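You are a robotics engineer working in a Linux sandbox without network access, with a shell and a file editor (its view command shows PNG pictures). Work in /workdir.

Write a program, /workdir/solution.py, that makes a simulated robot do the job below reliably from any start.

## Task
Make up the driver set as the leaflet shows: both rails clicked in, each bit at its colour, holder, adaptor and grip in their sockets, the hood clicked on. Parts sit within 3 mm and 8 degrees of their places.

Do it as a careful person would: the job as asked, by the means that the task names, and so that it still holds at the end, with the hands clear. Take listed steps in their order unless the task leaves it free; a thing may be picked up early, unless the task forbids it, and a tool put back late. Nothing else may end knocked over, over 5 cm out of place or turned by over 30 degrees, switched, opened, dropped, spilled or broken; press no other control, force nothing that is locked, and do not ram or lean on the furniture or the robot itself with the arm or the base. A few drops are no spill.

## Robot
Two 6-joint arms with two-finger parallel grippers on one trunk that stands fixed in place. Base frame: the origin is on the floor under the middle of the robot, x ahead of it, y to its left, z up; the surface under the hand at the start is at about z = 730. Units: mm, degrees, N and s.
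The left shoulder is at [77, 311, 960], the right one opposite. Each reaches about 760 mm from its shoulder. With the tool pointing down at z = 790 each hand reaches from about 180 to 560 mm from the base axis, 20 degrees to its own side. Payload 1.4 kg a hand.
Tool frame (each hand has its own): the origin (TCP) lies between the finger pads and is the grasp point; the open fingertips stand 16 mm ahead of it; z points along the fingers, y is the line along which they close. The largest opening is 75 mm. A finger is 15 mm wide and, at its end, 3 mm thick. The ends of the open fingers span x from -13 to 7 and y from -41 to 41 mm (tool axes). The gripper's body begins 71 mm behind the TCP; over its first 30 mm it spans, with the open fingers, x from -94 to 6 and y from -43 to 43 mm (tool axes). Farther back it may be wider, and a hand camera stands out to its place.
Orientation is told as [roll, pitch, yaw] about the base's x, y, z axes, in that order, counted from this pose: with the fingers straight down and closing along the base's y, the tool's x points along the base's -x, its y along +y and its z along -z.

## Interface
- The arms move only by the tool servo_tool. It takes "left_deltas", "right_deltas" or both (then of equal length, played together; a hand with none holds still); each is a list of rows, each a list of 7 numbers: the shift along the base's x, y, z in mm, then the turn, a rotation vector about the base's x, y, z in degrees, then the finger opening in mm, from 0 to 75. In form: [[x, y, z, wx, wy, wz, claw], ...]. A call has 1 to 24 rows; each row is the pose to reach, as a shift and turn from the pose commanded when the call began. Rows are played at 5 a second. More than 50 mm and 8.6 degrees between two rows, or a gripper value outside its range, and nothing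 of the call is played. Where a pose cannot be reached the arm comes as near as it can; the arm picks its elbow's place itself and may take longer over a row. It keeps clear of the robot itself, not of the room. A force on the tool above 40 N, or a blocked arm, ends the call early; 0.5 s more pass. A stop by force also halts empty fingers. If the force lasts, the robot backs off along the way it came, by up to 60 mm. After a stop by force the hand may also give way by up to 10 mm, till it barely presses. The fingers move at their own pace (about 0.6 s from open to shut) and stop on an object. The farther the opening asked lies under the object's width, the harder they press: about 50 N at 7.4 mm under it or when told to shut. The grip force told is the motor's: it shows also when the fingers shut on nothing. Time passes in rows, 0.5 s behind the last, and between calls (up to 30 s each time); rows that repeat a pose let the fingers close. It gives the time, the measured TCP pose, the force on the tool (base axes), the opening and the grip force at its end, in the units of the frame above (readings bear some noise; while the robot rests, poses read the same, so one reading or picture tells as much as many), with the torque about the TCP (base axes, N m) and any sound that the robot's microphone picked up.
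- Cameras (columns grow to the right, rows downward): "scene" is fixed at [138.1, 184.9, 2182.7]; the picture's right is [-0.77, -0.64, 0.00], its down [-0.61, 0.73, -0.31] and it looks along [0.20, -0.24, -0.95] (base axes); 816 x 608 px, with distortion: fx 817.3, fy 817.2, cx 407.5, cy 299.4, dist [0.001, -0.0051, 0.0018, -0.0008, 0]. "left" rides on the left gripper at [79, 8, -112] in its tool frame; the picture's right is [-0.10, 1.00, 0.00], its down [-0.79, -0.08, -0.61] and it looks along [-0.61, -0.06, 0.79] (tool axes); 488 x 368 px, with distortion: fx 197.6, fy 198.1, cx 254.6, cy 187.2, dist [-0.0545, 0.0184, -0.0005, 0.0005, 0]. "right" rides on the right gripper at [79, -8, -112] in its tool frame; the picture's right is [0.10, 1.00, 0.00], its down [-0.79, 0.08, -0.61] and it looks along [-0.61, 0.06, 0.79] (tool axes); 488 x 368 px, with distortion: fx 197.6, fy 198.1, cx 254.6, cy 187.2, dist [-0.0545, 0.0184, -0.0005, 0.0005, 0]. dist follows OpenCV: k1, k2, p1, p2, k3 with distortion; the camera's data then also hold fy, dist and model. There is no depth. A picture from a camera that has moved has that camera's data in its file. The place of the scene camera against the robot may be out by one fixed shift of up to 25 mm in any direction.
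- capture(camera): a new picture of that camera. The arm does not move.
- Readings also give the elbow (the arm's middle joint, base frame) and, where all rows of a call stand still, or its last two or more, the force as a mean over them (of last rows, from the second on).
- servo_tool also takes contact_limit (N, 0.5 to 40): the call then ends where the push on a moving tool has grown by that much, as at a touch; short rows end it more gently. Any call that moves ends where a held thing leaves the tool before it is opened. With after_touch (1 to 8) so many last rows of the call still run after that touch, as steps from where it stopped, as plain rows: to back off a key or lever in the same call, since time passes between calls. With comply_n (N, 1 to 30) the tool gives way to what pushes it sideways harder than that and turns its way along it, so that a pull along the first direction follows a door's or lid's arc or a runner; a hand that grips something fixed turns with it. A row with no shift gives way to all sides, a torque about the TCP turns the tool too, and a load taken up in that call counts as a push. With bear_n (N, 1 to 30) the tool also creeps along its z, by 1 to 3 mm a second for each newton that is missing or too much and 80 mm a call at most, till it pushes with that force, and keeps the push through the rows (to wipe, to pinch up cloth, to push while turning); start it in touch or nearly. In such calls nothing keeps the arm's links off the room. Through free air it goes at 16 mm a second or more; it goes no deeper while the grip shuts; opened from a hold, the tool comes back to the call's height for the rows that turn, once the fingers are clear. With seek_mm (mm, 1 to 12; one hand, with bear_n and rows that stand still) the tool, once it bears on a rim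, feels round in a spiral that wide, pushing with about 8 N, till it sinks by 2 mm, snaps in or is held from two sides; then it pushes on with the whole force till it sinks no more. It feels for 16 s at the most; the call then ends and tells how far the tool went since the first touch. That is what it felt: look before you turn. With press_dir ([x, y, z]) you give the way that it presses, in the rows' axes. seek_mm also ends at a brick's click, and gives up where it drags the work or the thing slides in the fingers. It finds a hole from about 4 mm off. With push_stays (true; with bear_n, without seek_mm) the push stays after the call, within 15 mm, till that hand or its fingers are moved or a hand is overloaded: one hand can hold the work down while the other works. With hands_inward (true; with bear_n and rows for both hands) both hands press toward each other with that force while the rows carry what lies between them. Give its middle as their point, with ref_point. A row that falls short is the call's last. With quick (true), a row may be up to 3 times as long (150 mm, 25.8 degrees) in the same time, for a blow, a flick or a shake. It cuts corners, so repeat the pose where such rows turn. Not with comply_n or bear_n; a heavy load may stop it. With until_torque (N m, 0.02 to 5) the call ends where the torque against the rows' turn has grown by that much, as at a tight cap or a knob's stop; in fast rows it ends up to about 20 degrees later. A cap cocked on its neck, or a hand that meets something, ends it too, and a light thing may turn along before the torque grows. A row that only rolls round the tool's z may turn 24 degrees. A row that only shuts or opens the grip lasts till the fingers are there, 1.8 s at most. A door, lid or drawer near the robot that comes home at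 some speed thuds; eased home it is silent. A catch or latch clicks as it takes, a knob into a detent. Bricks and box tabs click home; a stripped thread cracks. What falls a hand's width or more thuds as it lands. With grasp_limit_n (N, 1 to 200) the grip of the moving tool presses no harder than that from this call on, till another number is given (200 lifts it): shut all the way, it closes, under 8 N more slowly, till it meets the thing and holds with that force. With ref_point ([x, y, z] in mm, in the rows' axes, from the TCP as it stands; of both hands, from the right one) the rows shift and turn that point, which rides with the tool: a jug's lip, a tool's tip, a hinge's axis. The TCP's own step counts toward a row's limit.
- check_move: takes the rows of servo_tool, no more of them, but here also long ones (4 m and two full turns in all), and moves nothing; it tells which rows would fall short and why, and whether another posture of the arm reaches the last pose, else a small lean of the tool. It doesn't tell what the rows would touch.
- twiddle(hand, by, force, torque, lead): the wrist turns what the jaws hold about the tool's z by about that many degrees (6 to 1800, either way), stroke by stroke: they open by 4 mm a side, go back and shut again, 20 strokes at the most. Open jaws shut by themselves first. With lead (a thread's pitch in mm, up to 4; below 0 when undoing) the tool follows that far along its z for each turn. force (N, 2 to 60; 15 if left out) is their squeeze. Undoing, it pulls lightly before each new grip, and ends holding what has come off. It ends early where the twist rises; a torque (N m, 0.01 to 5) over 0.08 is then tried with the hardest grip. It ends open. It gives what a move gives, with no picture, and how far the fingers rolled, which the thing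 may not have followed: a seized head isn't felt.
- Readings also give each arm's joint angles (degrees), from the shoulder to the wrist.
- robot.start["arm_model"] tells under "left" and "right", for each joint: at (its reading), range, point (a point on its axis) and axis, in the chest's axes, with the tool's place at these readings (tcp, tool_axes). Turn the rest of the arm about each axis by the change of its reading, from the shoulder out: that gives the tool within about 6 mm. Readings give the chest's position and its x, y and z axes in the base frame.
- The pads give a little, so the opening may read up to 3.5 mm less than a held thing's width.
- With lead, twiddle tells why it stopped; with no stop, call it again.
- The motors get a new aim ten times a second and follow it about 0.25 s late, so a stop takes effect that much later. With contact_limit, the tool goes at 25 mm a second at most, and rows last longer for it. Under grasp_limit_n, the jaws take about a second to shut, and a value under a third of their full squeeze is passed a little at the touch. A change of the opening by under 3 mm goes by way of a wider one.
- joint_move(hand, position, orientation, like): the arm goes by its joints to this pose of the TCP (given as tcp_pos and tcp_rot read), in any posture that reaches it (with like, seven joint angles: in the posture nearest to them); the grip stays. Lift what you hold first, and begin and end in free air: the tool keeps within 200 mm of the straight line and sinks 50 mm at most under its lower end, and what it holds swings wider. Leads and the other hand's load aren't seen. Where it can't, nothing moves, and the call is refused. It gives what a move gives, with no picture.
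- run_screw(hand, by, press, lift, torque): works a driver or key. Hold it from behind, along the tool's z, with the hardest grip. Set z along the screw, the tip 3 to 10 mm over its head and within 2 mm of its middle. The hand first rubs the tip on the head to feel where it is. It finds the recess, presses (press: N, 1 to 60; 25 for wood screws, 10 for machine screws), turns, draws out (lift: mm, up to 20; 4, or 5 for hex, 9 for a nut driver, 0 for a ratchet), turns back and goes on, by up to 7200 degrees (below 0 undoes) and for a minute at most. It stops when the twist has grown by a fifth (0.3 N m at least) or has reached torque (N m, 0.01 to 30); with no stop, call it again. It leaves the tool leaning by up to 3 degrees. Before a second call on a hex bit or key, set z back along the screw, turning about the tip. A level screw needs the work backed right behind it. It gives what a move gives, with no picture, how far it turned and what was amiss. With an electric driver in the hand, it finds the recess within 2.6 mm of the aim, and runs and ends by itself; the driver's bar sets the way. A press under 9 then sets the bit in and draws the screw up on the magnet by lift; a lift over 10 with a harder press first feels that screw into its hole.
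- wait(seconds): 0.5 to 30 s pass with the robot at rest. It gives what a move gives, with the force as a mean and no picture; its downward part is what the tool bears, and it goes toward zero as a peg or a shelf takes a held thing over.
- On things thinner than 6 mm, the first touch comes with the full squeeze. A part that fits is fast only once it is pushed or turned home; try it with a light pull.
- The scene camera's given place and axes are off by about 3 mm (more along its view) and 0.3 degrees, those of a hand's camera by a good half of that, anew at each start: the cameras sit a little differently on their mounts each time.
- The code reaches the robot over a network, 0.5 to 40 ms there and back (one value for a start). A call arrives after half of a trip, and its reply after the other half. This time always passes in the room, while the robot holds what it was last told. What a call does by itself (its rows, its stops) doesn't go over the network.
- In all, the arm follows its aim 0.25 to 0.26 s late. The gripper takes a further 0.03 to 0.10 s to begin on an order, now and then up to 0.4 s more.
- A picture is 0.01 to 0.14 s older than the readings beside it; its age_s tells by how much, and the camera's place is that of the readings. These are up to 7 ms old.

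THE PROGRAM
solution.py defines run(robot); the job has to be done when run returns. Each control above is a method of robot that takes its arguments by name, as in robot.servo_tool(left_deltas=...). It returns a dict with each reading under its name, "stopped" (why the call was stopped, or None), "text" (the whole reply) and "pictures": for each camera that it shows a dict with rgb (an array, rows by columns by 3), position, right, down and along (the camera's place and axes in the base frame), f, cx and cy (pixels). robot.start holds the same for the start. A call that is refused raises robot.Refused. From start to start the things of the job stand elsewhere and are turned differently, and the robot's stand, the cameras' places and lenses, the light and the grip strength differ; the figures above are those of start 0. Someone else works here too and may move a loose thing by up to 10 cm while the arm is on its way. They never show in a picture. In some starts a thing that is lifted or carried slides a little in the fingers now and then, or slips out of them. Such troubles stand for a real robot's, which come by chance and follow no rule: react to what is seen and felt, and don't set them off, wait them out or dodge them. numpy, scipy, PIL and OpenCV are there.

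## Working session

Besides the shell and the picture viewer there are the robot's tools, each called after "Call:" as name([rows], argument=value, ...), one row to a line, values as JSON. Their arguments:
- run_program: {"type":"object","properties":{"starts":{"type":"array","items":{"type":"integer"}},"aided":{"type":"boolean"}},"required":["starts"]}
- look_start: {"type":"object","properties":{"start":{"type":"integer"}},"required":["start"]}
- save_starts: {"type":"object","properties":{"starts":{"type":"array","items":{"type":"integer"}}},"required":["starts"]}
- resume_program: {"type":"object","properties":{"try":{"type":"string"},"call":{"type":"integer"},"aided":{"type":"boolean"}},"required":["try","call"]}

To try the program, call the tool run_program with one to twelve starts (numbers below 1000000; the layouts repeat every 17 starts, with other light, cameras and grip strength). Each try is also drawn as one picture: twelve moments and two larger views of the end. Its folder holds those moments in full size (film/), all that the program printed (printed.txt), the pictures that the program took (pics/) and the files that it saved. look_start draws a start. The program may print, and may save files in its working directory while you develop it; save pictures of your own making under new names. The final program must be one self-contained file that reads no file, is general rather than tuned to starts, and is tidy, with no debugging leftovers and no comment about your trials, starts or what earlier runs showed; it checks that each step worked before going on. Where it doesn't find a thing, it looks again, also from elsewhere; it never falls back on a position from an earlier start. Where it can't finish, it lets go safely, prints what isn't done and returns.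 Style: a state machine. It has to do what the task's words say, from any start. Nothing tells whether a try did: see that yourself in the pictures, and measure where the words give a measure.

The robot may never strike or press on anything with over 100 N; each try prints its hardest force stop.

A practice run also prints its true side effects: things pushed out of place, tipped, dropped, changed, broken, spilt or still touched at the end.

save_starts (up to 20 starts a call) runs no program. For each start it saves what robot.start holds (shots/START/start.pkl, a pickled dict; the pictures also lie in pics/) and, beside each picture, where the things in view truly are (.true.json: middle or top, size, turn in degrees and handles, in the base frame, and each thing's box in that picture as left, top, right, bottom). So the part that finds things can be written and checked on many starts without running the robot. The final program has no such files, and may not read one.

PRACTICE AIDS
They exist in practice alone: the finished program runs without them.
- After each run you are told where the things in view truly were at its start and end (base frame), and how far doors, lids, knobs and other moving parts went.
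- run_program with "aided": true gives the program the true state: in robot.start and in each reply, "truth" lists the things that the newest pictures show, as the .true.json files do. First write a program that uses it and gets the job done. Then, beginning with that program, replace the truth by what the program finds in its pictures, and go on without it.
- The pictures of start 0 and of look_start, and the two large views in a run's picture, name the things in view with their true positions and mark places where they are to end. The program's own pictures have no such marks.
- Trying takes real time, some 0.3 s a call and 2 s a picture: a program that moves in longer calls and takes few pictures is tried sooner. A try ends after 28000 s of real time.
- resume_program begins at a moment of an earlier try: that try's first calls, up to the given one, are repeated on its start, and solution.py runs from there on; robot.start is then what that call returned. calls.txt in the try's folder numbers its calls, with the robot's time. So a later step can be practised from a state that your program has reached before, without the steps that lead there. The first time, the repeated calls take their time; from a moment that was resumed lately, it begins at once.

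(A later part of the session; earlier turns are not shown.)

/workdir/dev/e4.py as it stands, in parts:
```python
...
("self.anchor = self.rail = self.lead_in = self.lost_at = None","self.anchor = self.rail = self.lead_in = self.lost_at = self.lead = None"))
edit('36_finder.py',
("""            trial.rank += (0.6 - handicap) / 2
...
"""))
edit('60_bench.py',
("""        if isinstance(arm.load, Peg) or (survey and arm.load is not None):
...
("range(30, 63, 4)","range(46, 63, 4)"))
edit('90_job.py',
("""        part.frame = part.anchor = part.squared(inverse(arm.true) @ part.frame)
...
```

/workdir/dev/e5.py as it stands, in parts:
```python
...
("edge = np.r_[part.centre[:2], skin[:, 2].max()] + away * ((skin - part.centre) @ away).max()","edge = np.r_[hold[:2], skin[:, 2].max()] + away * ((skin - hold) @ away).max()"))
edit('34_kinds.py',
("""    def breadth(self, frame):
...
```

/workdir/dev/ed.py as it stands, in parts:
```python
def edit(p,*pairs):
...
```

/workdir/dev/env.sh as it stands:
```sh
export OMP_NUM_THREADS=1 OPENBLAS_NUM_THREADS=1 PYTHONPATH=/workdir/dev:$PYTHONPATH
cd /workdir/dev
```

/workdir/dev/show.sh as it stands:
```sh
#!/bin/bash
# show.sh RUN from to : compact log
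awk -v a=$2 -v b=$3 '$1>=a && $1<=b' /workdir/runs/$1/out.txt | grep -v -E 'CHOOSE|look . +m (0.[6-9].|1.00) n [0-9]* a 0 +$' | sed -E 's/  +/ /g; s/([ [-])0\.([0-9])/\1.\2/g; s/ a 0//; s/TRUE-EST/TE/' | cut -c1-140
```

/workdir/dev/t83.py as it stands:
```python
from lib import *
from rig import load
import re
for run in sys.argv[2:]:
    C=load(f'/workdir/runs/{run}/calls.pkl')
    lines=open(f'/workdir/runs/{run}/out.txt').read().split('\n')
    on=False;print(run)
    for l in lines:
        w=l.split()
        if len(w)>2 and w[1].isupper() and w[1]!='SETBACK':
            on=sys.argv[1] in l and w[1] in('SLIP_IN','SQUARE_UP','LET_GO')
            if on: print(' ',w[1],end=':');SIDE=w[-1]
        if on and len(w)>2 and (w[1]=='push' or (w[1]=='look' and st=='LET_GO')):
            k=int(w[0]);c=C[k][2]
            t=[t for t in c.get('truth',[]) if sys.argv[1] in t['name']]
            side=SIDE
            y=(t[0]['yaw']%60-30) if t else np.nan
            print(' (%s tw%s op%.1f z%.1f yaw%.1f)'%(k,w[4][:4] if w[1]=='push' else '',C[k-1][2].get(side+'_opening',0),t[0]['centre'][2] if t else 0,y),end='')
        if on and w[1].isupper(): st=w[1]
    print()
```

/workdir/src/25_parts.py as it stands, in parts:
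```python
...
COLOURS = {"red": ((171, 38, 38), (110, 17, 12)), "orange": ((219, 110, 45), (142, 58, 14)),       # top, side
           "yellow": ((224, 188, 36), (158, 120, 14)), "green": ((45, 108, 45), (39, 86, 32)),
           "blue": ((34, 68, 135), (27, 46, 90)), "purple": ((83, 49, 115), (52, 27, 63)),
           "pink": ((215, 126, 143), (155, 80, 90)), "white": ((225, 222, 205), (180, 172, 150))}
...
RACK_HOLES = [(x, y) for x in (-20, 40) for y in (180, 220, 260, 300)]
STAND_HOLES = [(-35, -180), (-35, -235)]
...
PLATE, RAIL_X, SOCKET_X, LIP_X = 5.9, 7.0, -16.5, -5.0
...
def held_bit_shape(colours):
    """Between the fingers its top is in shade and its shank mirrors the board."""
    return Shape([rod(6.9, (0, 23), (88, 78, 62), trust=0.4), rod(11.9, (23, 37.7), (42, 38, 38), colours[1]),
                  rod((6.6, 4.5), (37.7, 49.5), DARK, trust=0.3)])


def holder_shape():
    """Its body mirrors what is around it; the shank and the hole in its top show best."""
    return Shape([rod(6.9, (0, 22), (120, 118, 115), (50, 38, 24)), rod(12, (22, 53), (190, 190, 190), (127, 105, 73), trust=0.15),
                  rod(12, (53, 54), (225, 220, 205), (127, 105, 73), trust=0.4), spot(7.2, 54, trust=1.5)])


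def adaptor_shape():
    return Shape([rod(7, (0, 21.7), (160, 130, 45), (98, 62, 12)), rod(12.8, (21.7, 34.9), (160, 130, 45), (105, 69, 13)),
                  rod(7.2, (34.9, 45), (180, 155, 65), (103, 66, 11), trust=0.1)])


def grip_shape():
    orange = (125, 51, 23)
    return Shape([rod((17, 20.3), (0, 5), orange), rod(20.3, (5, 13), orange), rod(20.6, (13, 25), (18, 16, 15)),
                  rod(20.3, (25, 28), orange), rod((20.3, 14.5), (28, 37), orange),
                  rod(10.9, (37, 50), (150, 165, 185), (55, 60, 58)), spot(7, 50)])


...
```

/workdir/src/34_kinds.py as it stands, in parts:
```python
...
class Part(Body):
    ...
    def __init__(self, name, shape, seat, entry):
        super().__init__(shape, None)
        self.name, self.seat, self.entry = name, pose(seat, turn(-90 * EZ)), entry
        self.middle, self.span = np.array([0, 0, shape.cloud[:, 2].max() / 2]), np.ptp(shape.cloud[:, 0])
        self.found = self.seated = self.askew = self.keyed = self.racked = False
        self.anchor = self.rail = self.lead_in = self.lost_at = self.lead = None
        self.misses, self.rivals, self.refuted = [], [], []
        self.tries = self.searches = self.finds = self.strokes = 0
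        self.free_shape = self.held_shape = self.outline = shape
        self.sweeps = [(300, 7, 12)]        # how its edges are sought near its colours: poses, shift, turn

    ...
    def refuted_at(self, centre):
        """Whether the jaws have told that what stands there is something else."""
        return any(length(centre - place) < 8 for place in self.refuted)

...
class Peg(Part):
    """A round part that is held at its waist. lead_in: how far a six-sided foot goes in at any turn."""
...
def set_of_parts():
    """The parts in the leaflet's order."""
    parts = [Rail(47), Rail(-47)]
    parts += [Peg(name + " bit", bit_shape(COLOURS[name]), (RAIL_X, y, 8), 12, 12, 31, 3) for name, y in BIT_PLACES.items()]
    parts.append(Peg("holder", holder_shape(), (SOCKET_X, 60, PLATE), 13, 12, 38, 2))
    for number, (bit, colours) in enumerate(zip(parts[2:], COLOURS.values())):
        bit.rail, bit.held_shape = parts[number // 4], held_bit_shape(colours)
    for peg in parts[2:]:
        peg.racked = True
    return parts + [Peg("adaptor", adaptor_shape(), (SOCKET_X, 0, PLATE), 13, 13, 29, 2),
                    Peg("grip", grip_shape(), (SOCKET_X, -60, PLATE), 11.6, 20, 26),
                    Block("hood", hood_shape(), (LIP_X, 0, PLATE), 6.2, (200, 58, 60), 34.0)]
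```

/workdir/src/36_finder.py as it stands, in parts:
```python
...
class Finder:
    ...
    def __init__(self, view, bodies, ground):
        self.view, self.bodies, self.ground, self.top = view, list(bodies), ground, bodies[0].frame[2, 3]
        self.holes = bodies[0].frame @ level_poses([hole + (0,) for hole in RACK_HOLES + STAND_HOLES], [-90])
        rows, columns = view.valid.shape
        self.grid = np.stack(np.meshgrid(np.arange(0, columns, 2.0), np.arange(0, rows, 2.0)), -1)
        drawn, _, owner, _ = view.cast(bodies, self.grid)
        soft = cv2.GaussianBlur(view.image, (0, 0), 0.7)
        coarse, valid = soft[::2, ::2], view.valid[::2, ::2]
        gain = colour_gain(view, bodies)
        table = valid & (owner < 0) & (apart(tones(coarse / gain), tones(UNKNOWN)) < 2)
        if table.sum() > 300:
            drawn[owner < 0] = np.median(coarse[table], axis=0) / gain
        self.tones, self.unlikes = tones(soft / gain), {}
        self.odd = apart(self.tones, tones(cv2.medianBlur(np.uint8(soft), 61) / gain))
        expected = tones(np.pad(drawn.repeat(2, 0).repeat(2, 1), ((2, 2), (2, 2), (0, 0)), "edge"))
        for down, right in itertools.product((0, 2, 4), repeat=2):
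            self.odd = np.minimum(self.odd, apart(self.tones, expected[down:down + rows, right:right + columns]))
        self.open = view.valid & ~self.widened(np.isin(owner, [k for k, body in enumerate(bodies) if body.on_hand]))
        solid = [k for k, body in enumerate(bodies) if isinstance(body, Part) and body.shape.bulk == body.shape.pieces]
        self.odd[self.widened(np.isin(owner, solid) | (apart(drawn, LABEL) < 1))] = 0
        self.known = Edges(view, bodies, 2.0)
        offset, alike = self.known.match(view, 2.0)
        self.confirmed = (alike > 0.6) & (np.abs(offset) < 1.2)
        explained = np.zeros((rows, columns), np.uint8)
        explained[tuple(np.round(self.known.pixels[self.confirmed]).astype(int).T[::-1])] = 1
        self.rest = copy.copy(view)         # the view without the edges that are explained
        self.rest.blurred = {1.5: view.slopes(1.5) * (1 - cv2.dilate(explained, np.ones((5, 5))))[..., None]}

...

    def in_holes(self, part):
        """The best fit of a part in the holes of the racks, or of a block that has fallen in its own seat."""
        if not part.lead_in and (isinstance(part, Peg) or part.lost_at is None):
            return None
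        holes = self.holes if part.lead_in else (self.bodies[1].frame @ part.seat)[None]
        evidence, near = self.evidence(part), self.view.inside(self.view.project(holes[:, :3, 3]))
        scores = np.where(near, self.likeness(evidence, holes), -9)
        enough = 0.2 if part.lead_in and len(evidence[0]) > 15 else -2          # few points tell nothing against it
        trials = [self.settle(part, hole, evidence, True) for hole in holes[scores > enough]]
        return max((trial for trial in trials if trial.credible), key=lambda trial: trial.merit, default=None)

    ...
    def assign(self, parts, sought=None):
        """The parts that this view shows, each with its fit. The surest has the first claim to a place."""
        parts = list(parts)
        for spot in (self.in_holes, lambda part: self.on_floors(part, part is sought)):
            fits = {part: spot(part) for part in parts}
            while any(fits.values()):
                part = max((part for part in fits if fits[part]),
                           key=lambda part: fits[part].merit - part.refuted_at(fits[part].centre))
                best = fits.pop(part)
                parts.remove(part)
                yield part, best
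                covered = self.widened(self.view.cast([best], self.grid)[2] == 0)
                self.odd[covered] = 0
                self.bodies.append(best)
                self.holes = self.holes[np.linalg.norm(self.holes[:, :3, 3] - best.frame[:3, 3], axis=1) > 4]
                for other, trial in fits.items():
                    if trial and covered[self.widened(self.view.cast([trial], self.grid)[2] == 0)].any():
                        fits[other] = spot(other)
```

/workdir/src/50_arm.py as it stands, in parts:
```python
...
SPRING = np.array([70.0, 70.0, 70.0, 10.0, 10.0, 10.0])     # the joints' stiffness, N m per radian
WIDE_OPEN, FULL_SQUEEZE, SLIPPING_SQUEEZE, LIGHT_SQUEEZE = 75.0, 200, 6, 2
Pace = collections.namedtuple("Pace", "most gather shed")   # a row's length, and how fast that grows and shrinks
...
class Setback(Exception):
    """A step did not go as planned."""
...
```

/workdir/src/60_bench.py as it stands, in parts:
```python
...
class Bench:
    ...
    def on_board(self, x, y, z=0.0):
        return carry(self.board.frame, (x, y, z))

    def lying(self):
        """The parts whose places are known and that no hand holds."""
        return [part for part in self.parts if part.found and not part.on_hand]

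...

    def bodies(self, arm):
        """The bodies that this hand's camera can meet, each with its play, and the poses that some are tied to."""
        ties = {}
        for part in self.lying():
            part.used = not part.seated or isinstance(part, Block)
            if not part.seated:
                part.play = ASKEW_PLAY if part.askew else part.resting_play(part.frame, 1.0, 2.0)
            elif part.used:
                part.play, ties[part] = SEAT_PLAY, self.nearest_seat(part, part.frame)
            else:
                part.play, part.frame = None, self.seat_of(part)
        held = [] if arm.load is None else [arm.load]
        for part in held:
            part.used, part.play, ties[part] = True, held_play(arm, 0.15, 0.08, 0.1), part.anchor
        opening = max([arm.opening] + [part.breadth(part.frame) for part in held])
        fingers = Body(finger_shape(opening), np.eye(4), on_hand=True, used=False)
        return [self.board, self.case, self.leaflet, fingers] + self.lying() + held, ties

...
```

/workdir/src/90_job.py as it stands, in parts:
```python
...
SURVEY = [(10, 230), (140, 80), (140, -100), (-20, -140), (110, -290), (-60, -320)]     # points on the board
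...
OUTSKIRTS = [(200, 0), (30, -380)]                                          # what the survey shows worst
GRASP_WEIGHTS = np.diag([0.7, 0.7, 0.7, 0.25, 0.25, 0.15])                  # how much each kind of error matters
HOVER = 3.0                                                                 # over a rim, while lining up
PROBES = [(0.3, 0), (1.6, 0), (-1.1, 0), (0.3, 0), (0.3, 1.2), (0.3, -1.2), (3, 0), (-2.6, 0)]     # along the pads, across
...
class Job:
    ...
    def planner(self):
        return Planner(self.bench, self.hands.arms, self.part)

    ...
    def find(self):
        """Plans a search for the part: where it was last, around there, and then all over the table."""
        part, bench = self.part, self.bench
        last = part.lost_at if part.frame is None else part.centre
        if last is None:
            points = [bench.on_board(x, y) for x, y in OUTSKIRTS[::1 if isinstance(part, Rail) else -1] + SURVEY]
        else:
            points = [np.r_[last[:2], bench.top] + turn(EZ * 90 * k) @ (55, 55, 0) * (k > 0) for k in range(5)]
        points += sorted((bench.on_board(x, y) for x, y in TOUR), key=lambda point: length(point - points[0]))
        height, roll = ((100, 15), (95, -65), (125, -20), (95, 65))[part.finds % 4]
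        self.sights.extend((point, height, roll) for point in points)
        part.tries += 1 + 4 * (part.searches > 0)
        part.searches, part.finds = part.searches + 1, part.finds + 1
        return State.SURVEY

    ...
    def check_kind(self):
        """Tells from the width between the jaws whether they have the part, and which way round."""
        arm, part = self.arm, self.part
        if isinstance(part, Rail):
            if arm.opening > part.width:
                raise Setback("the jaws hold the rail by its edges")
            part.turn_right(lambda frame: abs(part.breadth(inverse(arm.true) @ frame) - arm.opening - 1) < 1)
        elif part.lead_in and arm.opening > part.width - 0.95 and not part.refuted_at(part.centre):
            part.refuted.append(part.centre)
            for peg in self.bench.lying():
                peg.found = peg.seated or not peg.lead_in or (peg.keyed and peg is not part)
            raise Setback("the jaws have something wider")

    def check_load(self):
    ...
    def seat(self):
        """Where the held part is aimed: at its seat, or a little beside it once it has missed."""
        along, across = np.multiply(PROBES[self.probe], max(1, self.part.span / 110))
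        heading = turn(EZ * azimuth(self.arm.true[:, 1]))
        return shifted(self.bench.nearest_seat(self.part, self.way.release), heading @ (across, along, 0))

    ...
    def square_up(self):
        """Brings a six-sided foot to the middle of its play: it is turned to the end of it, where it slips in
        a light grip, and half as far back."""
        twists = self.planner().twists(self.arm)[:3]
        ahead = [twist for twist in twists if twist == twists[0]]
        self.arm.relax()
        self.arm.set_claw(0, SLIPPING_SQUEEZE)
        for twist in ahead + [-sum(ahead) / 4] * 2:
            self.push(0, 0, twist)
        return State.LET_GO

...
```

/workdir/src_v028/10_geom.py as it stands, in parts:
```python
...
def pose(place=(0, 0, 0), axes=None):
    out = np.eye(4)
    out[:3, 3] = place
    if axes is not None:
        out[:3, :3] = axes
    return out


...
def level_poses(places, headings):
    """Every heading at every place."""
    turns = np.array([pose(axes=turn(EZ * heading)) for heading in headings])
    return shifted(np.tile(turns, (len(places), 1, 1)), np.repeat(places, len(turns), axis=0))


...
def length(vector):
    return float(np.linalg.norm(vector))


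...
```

```bash
cd /workdir; sed -n 440,456p runs/035_start112/calls.txt | cut -c1-150; cat dev/rig.py | head -60; sed -i 's/WIDE_OPEN, FULL_SQUEEZE, SLIPPING_SQUEEZE, LIGHT_SQUEEZE = 75.0, 200, 6, 2/WIDE_OPEN, FULL_SQUEEZE, SLIPPING_SQUEEZE, LIGHT_SQUEEZE = 75.0, 200, 1, 2/' src/50_arm.py; echo "dict(resume=('035_start112',448))" > dev/var.txt; echo "dict(setbacks=10,calls=463,real=3500)" > dev/limit.txt; python3 build.py
```

```text
440 628.4 s servo_tool
441 629.3 s servo_tool
442 630.2 s servo_tool
443 630.2 s capture
444 631.9 s servo_tool
445 633.5 s servo_tool
446 633.5 s capture
447 635.0 s servo_tool
448 635.0 s capture
449 635.9 s servo_tool
450 636.7 s servo_tool
451 640.8 s servo_tool
452 640.8 s capture
453 645.3 s servo_tool
454 645.3 s capture
455 649.7 s servo_tool
456 649.7 s capture
# development only: a robot wrapper that logs all calls, and one that plays them back
import pickle,os,time
class Rig:
    def __init__(s,robot):
        s.robot=robot;s.start=robot.start;s.Refused=robot.Refused;s.last=dict(robot.start);s.f=open('calls.pkl','wb');s.n=0
        pickle.dump(('start',{},dict(robot.start)),s.f)
    def __getattr__(s,name):
        if name.startswith('__') or name=='replay': raise AttributeError(name)
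        def call(**kw):
            s.n+=1;t0=time.time()
            try: o=getattr(s.robot,name)(**kw)
            except s.Refused as e:
                pickle.dump((name,kw,{'refused':str(e)}),s.f);s.f.flush();raise
            s.last=dict(o);s.last['real']=time.time()-t0;pickle.dump((name,kw,s.last),s.f);s.f.flush();return o
        return call
def load(p):
    out=[]
    with open(p,'rb') as f:
        while True:
            try: out.append(pickle.load(f))
            except (EOFError,pickle.UnpicklingError): return out
class Halt(BaseException): pass
class Replay:
    replay=True
    class Refused(Exception): pass
    def __init__(s,run,stop=10**9): s.C=load(f'/workdir/runs/{run}/calls.pkl');s.start=s.last=s.C[0][2];s.n=0;s.stop=stop
    def __getattr__(s,name):
        if name.startswith('__'): raise AttributeError(name)
        def call(**kw):
            if s.n>=s.stop or s.n+1>=len(s.C): raise Halt('end at %d'%s.n)
            if s.C[s.n+1][0]!=name: raise Halt('diverged at %d: %s, was %s'%(s.n+1,name,s.C[s.n+1][0]))
            s.n+=1;o=s.last=s.C[s.n][2]
            if 'refused' in o: raise s.Refused(o['refused'])
            return o
        return call
class Resumed:
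    "replays the first n calls of a run, then goes live"
    def __init__(s,robot,run,n): s.robot=robot;s.old=Replay(run);s.k=n;s.start=s.old.start;s.Refused=robot.Refused
    def __getattr__(s,name):
        if name.startswith('__'): raise AttributeError(name)
        def call(**kw):
            if s.old.n<s.k:
                try: return getattr(s.old,name)(**kw)
                except s.old.Refused as e: raise s.Refused(str(e))
            return getattr(s.robot,name)(**kw)
        return call
2499 lines
```

Call:
resume_program(try="035_start112", call=448, aided=true)

```text
start 112: the program ran to its end; ended at 693 s after 16 calls; force stops 0; side effects: none; picture: runs/036_start112/film.png
truly, at the start (base frame, mm): red collar bit middle [510.0, 230.0, 765.0], turned -90.0 degrees; orange collar bit middle [450.0, 190.0, 765.0], turned -90.0 degrees; yellow collar bit middle [510.0, 150.0, 765.0], turned -90.0 degrees; green collar bit middle [450.0, 270.0, 765.0], turned -90.0 degrees; blue collar bit middle [450.0, 150.0, 765.0], turned -90.0 degrees; purple collar bit middle [510.0, 190.0, 765.0], turned -90.0 degrees; pink collar bit middle [450.0, 230.0, 765.0], turned -90.0 degrees; white collar bit middle [510.0, 270.0, 765.0], turned -90.0 degrees; silver bit holder middle [435.0, -265.0, 767.0], turned -90.0 degrees; gold socket adaptor middle [414.0, -212.0, 762.0], turned 146.0 degrees; stubby grip middle [485.0, -425.0, 765.0], turned 3.0 degrees; bit rail middle [638.0, 40.0, 747.0], turned 0.0 degrees; bit rail middle [619.0, -193.0, 747.0], turned 94.0 degrees; clear hood middle [596.0, -338.0, 770.0], turned 2.0 degrees; driver case middle [470.0, -30.0, 749.0], turned -90.0 degrees; driver set board middle [510.0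, -30.0, 742.0], turned -90.0 degrees
truly, at the end (base frame, mm): red collar bit middle [476.0, 49.0, 773.0], turned -91.0 degrees; orange collar bit middle [477.0, 27.0, 773.0], turned -90.0 degrees; yellow collar bit middle [476.0, 5.0, 773.0], turned -90.0 degrees; green collar bit middle [476.0, -17.0, 773.0], turned -92.0 degrees; blue collar bit middle [476.0, -45.0, 773.0], turned -150.0 degrees; purple collar bit middle [476.0, -67.0, 773.0], turned 152.0 degrees; pink collar bit middle [476.0, -89.0, 773.0], turned -90.0 degrees; white collar bit middle [476.0, -111.0, 773.0], turned -149.0 degrees; silver bit holder middle [452.0, 29.0, 773.0], turned -30.0 degrees; gold socket adaptor middle [452.0, -31.0, 768.0], turned 98.0 degrees; stubby grip middle [485.0, -425.0, 765.0], turned 3.0 degrees; bit rail middle [476.0, 16.0, 753.0], turned -90.0 degrees; bit rail middle [476.0, -78.0, 753.0], turned 90.0 degrees; clear hood middle [596.0, -338.0, 770.0], turned 2.0 degrees; driver case middle [469.0, -31.0, 749.0], turned -90.0 degrees; driver set board middle [510.0, -30.0, 742.0], turned -90.0 degrees
Not in place: grip, hood
```

```bash
cd /workdir; . dev/env.sh; python3 t83.py adaptor 036_start112; bash show.sh 036_start112 444 470
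```

```text
036_start112
  SLIP_IN: (446 tw0.00 op11.7 z770.0 yaw5.0) (448 tw0.00 op11.7 z768.0 yaw5.0)  SQUARE_UP: (452 tw8 op12.5 z769.0 yaw13.0) (454 tw8 op12.5 z769.0 yaw19.0) (456 tw8 op12.2 z769.0 yaw21.0) (458 tw-6.0 op12.2 z769.0 yaw14.0) (460 tw-6.0 op12.2 z769.0 yaw8.0)  LET_GO: (464 tw op20.3 z768.0 yaw8.0)
444 dip -> [-.32 -.16 11.1 -.25 .63 -1.15]
444 SLIP_IN adaptor right
446 look r m .88 n 698 held .33 TE [-.13 -.49 -.40] tilt 1/0
446 push 5 2 .00 -> [.61 -.44 2.1 -.08 -.26 -1.23] [-.20 -.90 2.5] 
448 look r m .88 n 691 held .33 TE [-.16 -.40 -.49] tilt 1/0
448 push 2.57 3 .00 -> [.69 -.56 .16 -.09 -.26 -1.25] [-2.7 -3.6 6.1] 
448 SQUARE_UP adaptor right
452 look r m .86 n 842 held .36 TE [.09 .24 .48] tilt 0/0
452 push 0 0 8 -> [1.14 -.40 .19 -.28 -.23 6.7] [3.9 3.7 -1.9] 
454 look r m .86 n 938 held .32 TE [.01 .04 .44] tilt 0/0
454 push 0 0 8 -> [1.19 -.04 .22 .07 -.26 14.9] [5.3 4.7 -2.1] 
456 look r m .85 n 971 held .30 TE [.17 .12 .46] tilt 0/0
456 push 0 0 8 -> [.97 .02 .21 -.06 -.15 23.0] [3.2 3.7 -1.20] 
458 look r m .81 n 923 held .37 TE [-.46 -1.15 .25] tilt 0/0
458 push 0 0 -6.00 -> [.85 -.17 .42 .14 -.05 17.1] [-3.8 -4.2 1.00] 
460 look r m .84 n 886 held .35 TE [-.39 -.59 .45] tilt 0/0
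460 push 0 0 -6.00 -> [.86 -.48 .23 -.09 -.16 10.9] [-4.3 -4.5 .80] 
460 LET_GO adaptor right
464 check adaptor [2.6 -.02 -.29 .08] 25.90 .60
464 END cpu 61 real 743
```

```bash
cd /workdir; . dev/env.sh; cat > /tmp/e.py <<'EOF'
from ed import edit
edit('90_job.py',
('''        """Brings a six-sided foot to the middle of its play: it is turned to the end of it, where it slips in
        a light grip, and half as far back."""
        twists = self.planner().twists(self.arm)[:3]
''','''        """Brings a six-sided foot to the middle of its play: it is turned to the end of it, where it slips in
        a light grip, and about half as far back."""
        twists = self.planner().twists(self.arm)[:4]
'''),
("ahead + [-sum(ahead) / 4] * 2:","ahead + [-sum(ahead) * 0.27] * 2:"),
('''        elif part.lead_in and arm.opening > part.width - 0.95 and not part.refuted_at(part.centre):
            part.refuted.append(part.centre)
            for peg in self.bench.lying():
                peg.found = peg.seated or not peg.lead_in or (peg.keyed and peg is not part)
            raise Setback("the jaws have something wider")
''','''        elif part.lead_in and 0.5 < abs(arm.opening + PAD_GIVE - part.width) < 4 and len(part.refuted) < 4:
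            self.bench.refute(part, arm.opening + PAD_GIVE)
            raise Setback("the jaws have something of another width")
'''),
("HOVER = 3.0 ","PAD_GIVE = 1.45                                                             # on a round part\nHOVER = 3.0 "))
edit('60_bench.py',
('''    def bodies(self, arm):
''','''    def refute(self, part, width):
        """What was taken for this part has another width. If just one loose part is that wide, it is that one."""
        part.refuted.append(part.centre)
        part.found, part.rivals = False, []
        fitting = [other for other in self.parts if abs(other.width - width) <= 0.5 and not other.seated]
        if len(fitting) == 1:
            other = fitting[0]
            other.frame, other.found, other.keyed, other.lead = part.frame, True, part.keyed, part.lead
            other.rivals, part.frame, part.lost_at = [(part.frame, False, 0)], None, None

    def bodies(self, arm):
'''))
edit('36_finder.py',
('''        self.holes = bodies[0].frame @ level_poses([hole + (0,) for hole in RACK_HOLES + STAND_HOLES], [-90])
''','''        self.filled = []                    # the holes in which parts have been found
'''),
('''    def in_holes(self, part):
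        """The best fit of a part in the holes of the racks, or of a block that has fallen in its own seat."""
        if not part.lead_in and (isinstance(part, Peg) or part.lost_at is None):
            return None
        holes = self.holes if part.lead_in else (self.bodies[1].frame @ part.seat)[None]
''','''    def in_holes(self, part):
        """The best fit of a part in the holes that are meant for it, or of a block that has fallen in its own seat."""
        holes = [self.bodies[0].frame @ pose(hole + (0,), part.seat[:3, :3]) for hole in part.holes]
        if isinstance(part, Block) and part.lost_at is not None:
            holes = [self.bodies[1].frame @ part.seat]
        holes = np.array([hole for hole in holes if all(length(hole[:3, 3] - foot) > 4 for foot in self.filled)])
        if not len(holes):
            return None
'''),
('''                self.holes = self.holes[np.linalg.norm(self.holes[:, :3, 3] - best.frame[:3, 3], axis=1) > 4]
''','''                self.filled.append(best.frame[:3, 3])
'''))
edit('25_parts.py' if False else '34_kinds.py',
("        self.misses, self.rivals, self.refuted = [], [], []\n","        self.misses, self.rivals, self.refuted, self.holes = [], [], [], []\n"),
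('''    parts.append(Peg("holder", holder_shape(), (SOCKET_X, 60, PLATE), 13, 12, 38, 2))
    for number, (bit, colours) in enumerate(zip(parts[2:], COLOURS.values())):
        bit.rail, bit.held_shape = parts[number // 4], held_bit_shape(colours)
    for peg in parts[2:]:
        peg.racked = True
    return parts + [Peg("adaptor", adaptor_shape(), (SOCKET_X, 0, PLATE), 13, 13, 29, 2),
                    Peg("grip", grip_shape(), (SOCKET_X, -60, PLATE), 11.6, 20, 26),
''','''    for number, (bit, colours) in enumerate(zip(parts[2:], COLOURS.values())):
        bit.rail, bit.held_shape, bit.holes, bit.racked = parts[number // 4], held_bit_shape(colours), RACK_HOLES, True
    holder = Peg("holder", holder_shape(), (SOCKET_X, 60, PLATE), 13, 12, 38, 2)
    adaptor = Peg("adaptor", adaptor_shape(), (SOCKET_X, 0, PLATE), 13, 13, 29, 2)
    holder.holes, holder.racked, adaptor.holes = STAND_HOLES, True, STAND_HOLES
    return parts + [holder, adaptor, Peg("grip", grip_shape(), (SOCKET_X, -60, PLATE), 11.6, 20, 26),
'''))
EOF
python3 /tmp/e.py; cd /workdir; python3 build.py; grep -n "holes" src/*.py | cut -c1-150; cat dev/t19.py | head -40
```

```text
2510 lines
src/25_parts.py:57:    holes = [hexagon(8, (14, 14.05), (25, 25, 27), None, (x, 0), corner=30) for x in (-33, -11, 11, 33)]
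src/25_parts.py:58:    return Shape([box(about(0, 88), about(0, 16), (0, 14), (98, 101, 101), (56, 53, 48))] + holes)
src/34_kinds.py:35:        self.misses, self.rivals, self.refuted, self.holes = [], [], [], []
src/34_kinds.py:189:    """It can lie on any long face. Only its holes tell which: clues are votes on the way that they face."""
src/34_kinds.py:191:    ROW = lattice(range(-33, 34, 11), [0], [14])            # its holes and the flats between them
src/34_kinds.py:205:        """Whether it is still open which way its holes face."""
src/34_kinds.py:225:        bit.rail, bit.held_shape, bit.holes, bit.racked = parts[number // 4], held_bit_shape(colours), RACK_HOLES, True
src/34_kinds.py:228:    holder.holes, holder.racked, adaptor.holes = STAND_HOLES, True, STAND_HOLES
src/36_finder.py:47:        self.filled = []                    # the holes in which parts have been found
src/36_finder.py:186:    def in_holes(self, part):
src/36_finder.py:187:        """The best fit of a part in the holes that are meant for it, or of a block that has fallen in its own seat."""
src/36_finder.py:188:        holes = [self.bodies[0].frame @ pose(hole + (0,), part.seat[:3, :3]) for hole in part.holes]
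src/36_finder.py:190:            holes = [self.bodies[1].frame @ part.seat]
src/36_finder.py:191:        holes = np.array([hole for hole in holes if all(length(hole[:3, 3] - foot) > 4 for foot in self.filled)])
src/36_finder.py:192:        if not len(holes):
src/36_finder.py:194:        evidence, near = self.evidence(part), self.view.inside(self.view.project(holes[:, :3, 3]))
src/36_finder.py:195:        scores = np.where(near, self.likeness(evidence, holes), -9)
src/36_finder.py:197:        trials = [self.settle(part, hole, evidence, True) for hole in holes[scores > enough]]
src/36_finder.py:264:        for spot in (self.in_holes, lambda part: self.on_floors(part, part is sought)):
src/60_bench.py:240:        """Notes which of the rail's faces that are in plain sight have holes, and which have none."""
src/90_job.py:102:        """Looks at a rail whose holes have not shown from several sides, to tell which way up it lies."""
from ds import *
rows=[];t0=time.time();N=0
for run in eval(sys.argv[1]):
    for s,v,B,K,T in looks(run):
        F=Finder(v,B,Relief(B[0],B[:3]));op=F.open.copy();P=set_of_parts();got=[];N+=1
        for p,t in F.assign(P):
            c=carry(t.frame,p.middle);E=[(length(c-carry(f,p.middle)),k) for k,(n,f,_) in enumerate(T) if n==p.name];e,k=min(E)
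            up=T[k][2].get('tilt',0);ang=angle_between(t.frame[:3,2],EZ)
            if e<8: got.append(k)
            rows.append(dict(run=run,n=s['n'],name=p.name,e=e,ang=abs(ang-up),colour=t.colour,match=t.match,seen=t.seen,sight=t.sight,d=length(c-v.camera[:3,3]),askew=t.askew,frame=t.frame,through=t.through,hole=t.in_hole,px=v.project(c),up=t.frame[2,2]))
        for k,(n,f,_) in enumerate(T):
            c=carry(f,PARTS[n].middle);px=v.project(carry(f,PARTS[n].shape.cloud))
            if k not in got and v.inside(px).all() and op[tuple(px.T[::-1].astype(int))].mean()>.85 and length(c-v.camera[:3,3])<295: rows.append(dict(run=run,n=s['n'],name=n,e=None,d=length(c-v.camera[:3,3])))
pickle.dump(rows,open(f'/workdir/v/det{sys.argv[2]}.pkl','wb'));print((time.time()-t0)/N)
```

```bash
cd /workdir; . dev/env.sh; cat > /tmp/e.py <<'EOF'
from ed import edit
edit('90_job.py',
('''            points = [bench.on_board(x, y) for x, y in OUTSKIRTS[::1 if isinstance(part, Rail) else -1] + SURVEY]
''','''            first = part.holes[::3] if part.racked else OUTSKIRTS[::1 if isinstance(part, Rail) else -1]
            points = [bench.on_board(x, y) for x, y in first + SURVEY]
'''))
EOF
python3 /tmp/e.py; cd /workdir; echo "dict()" > dev/var.txt; echo "dict(setbacks=10,calls=1500,real=3500)" > dev/limit.txt; python3 build.py; cp -r src src_v029
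```

```text
2511 lines
```

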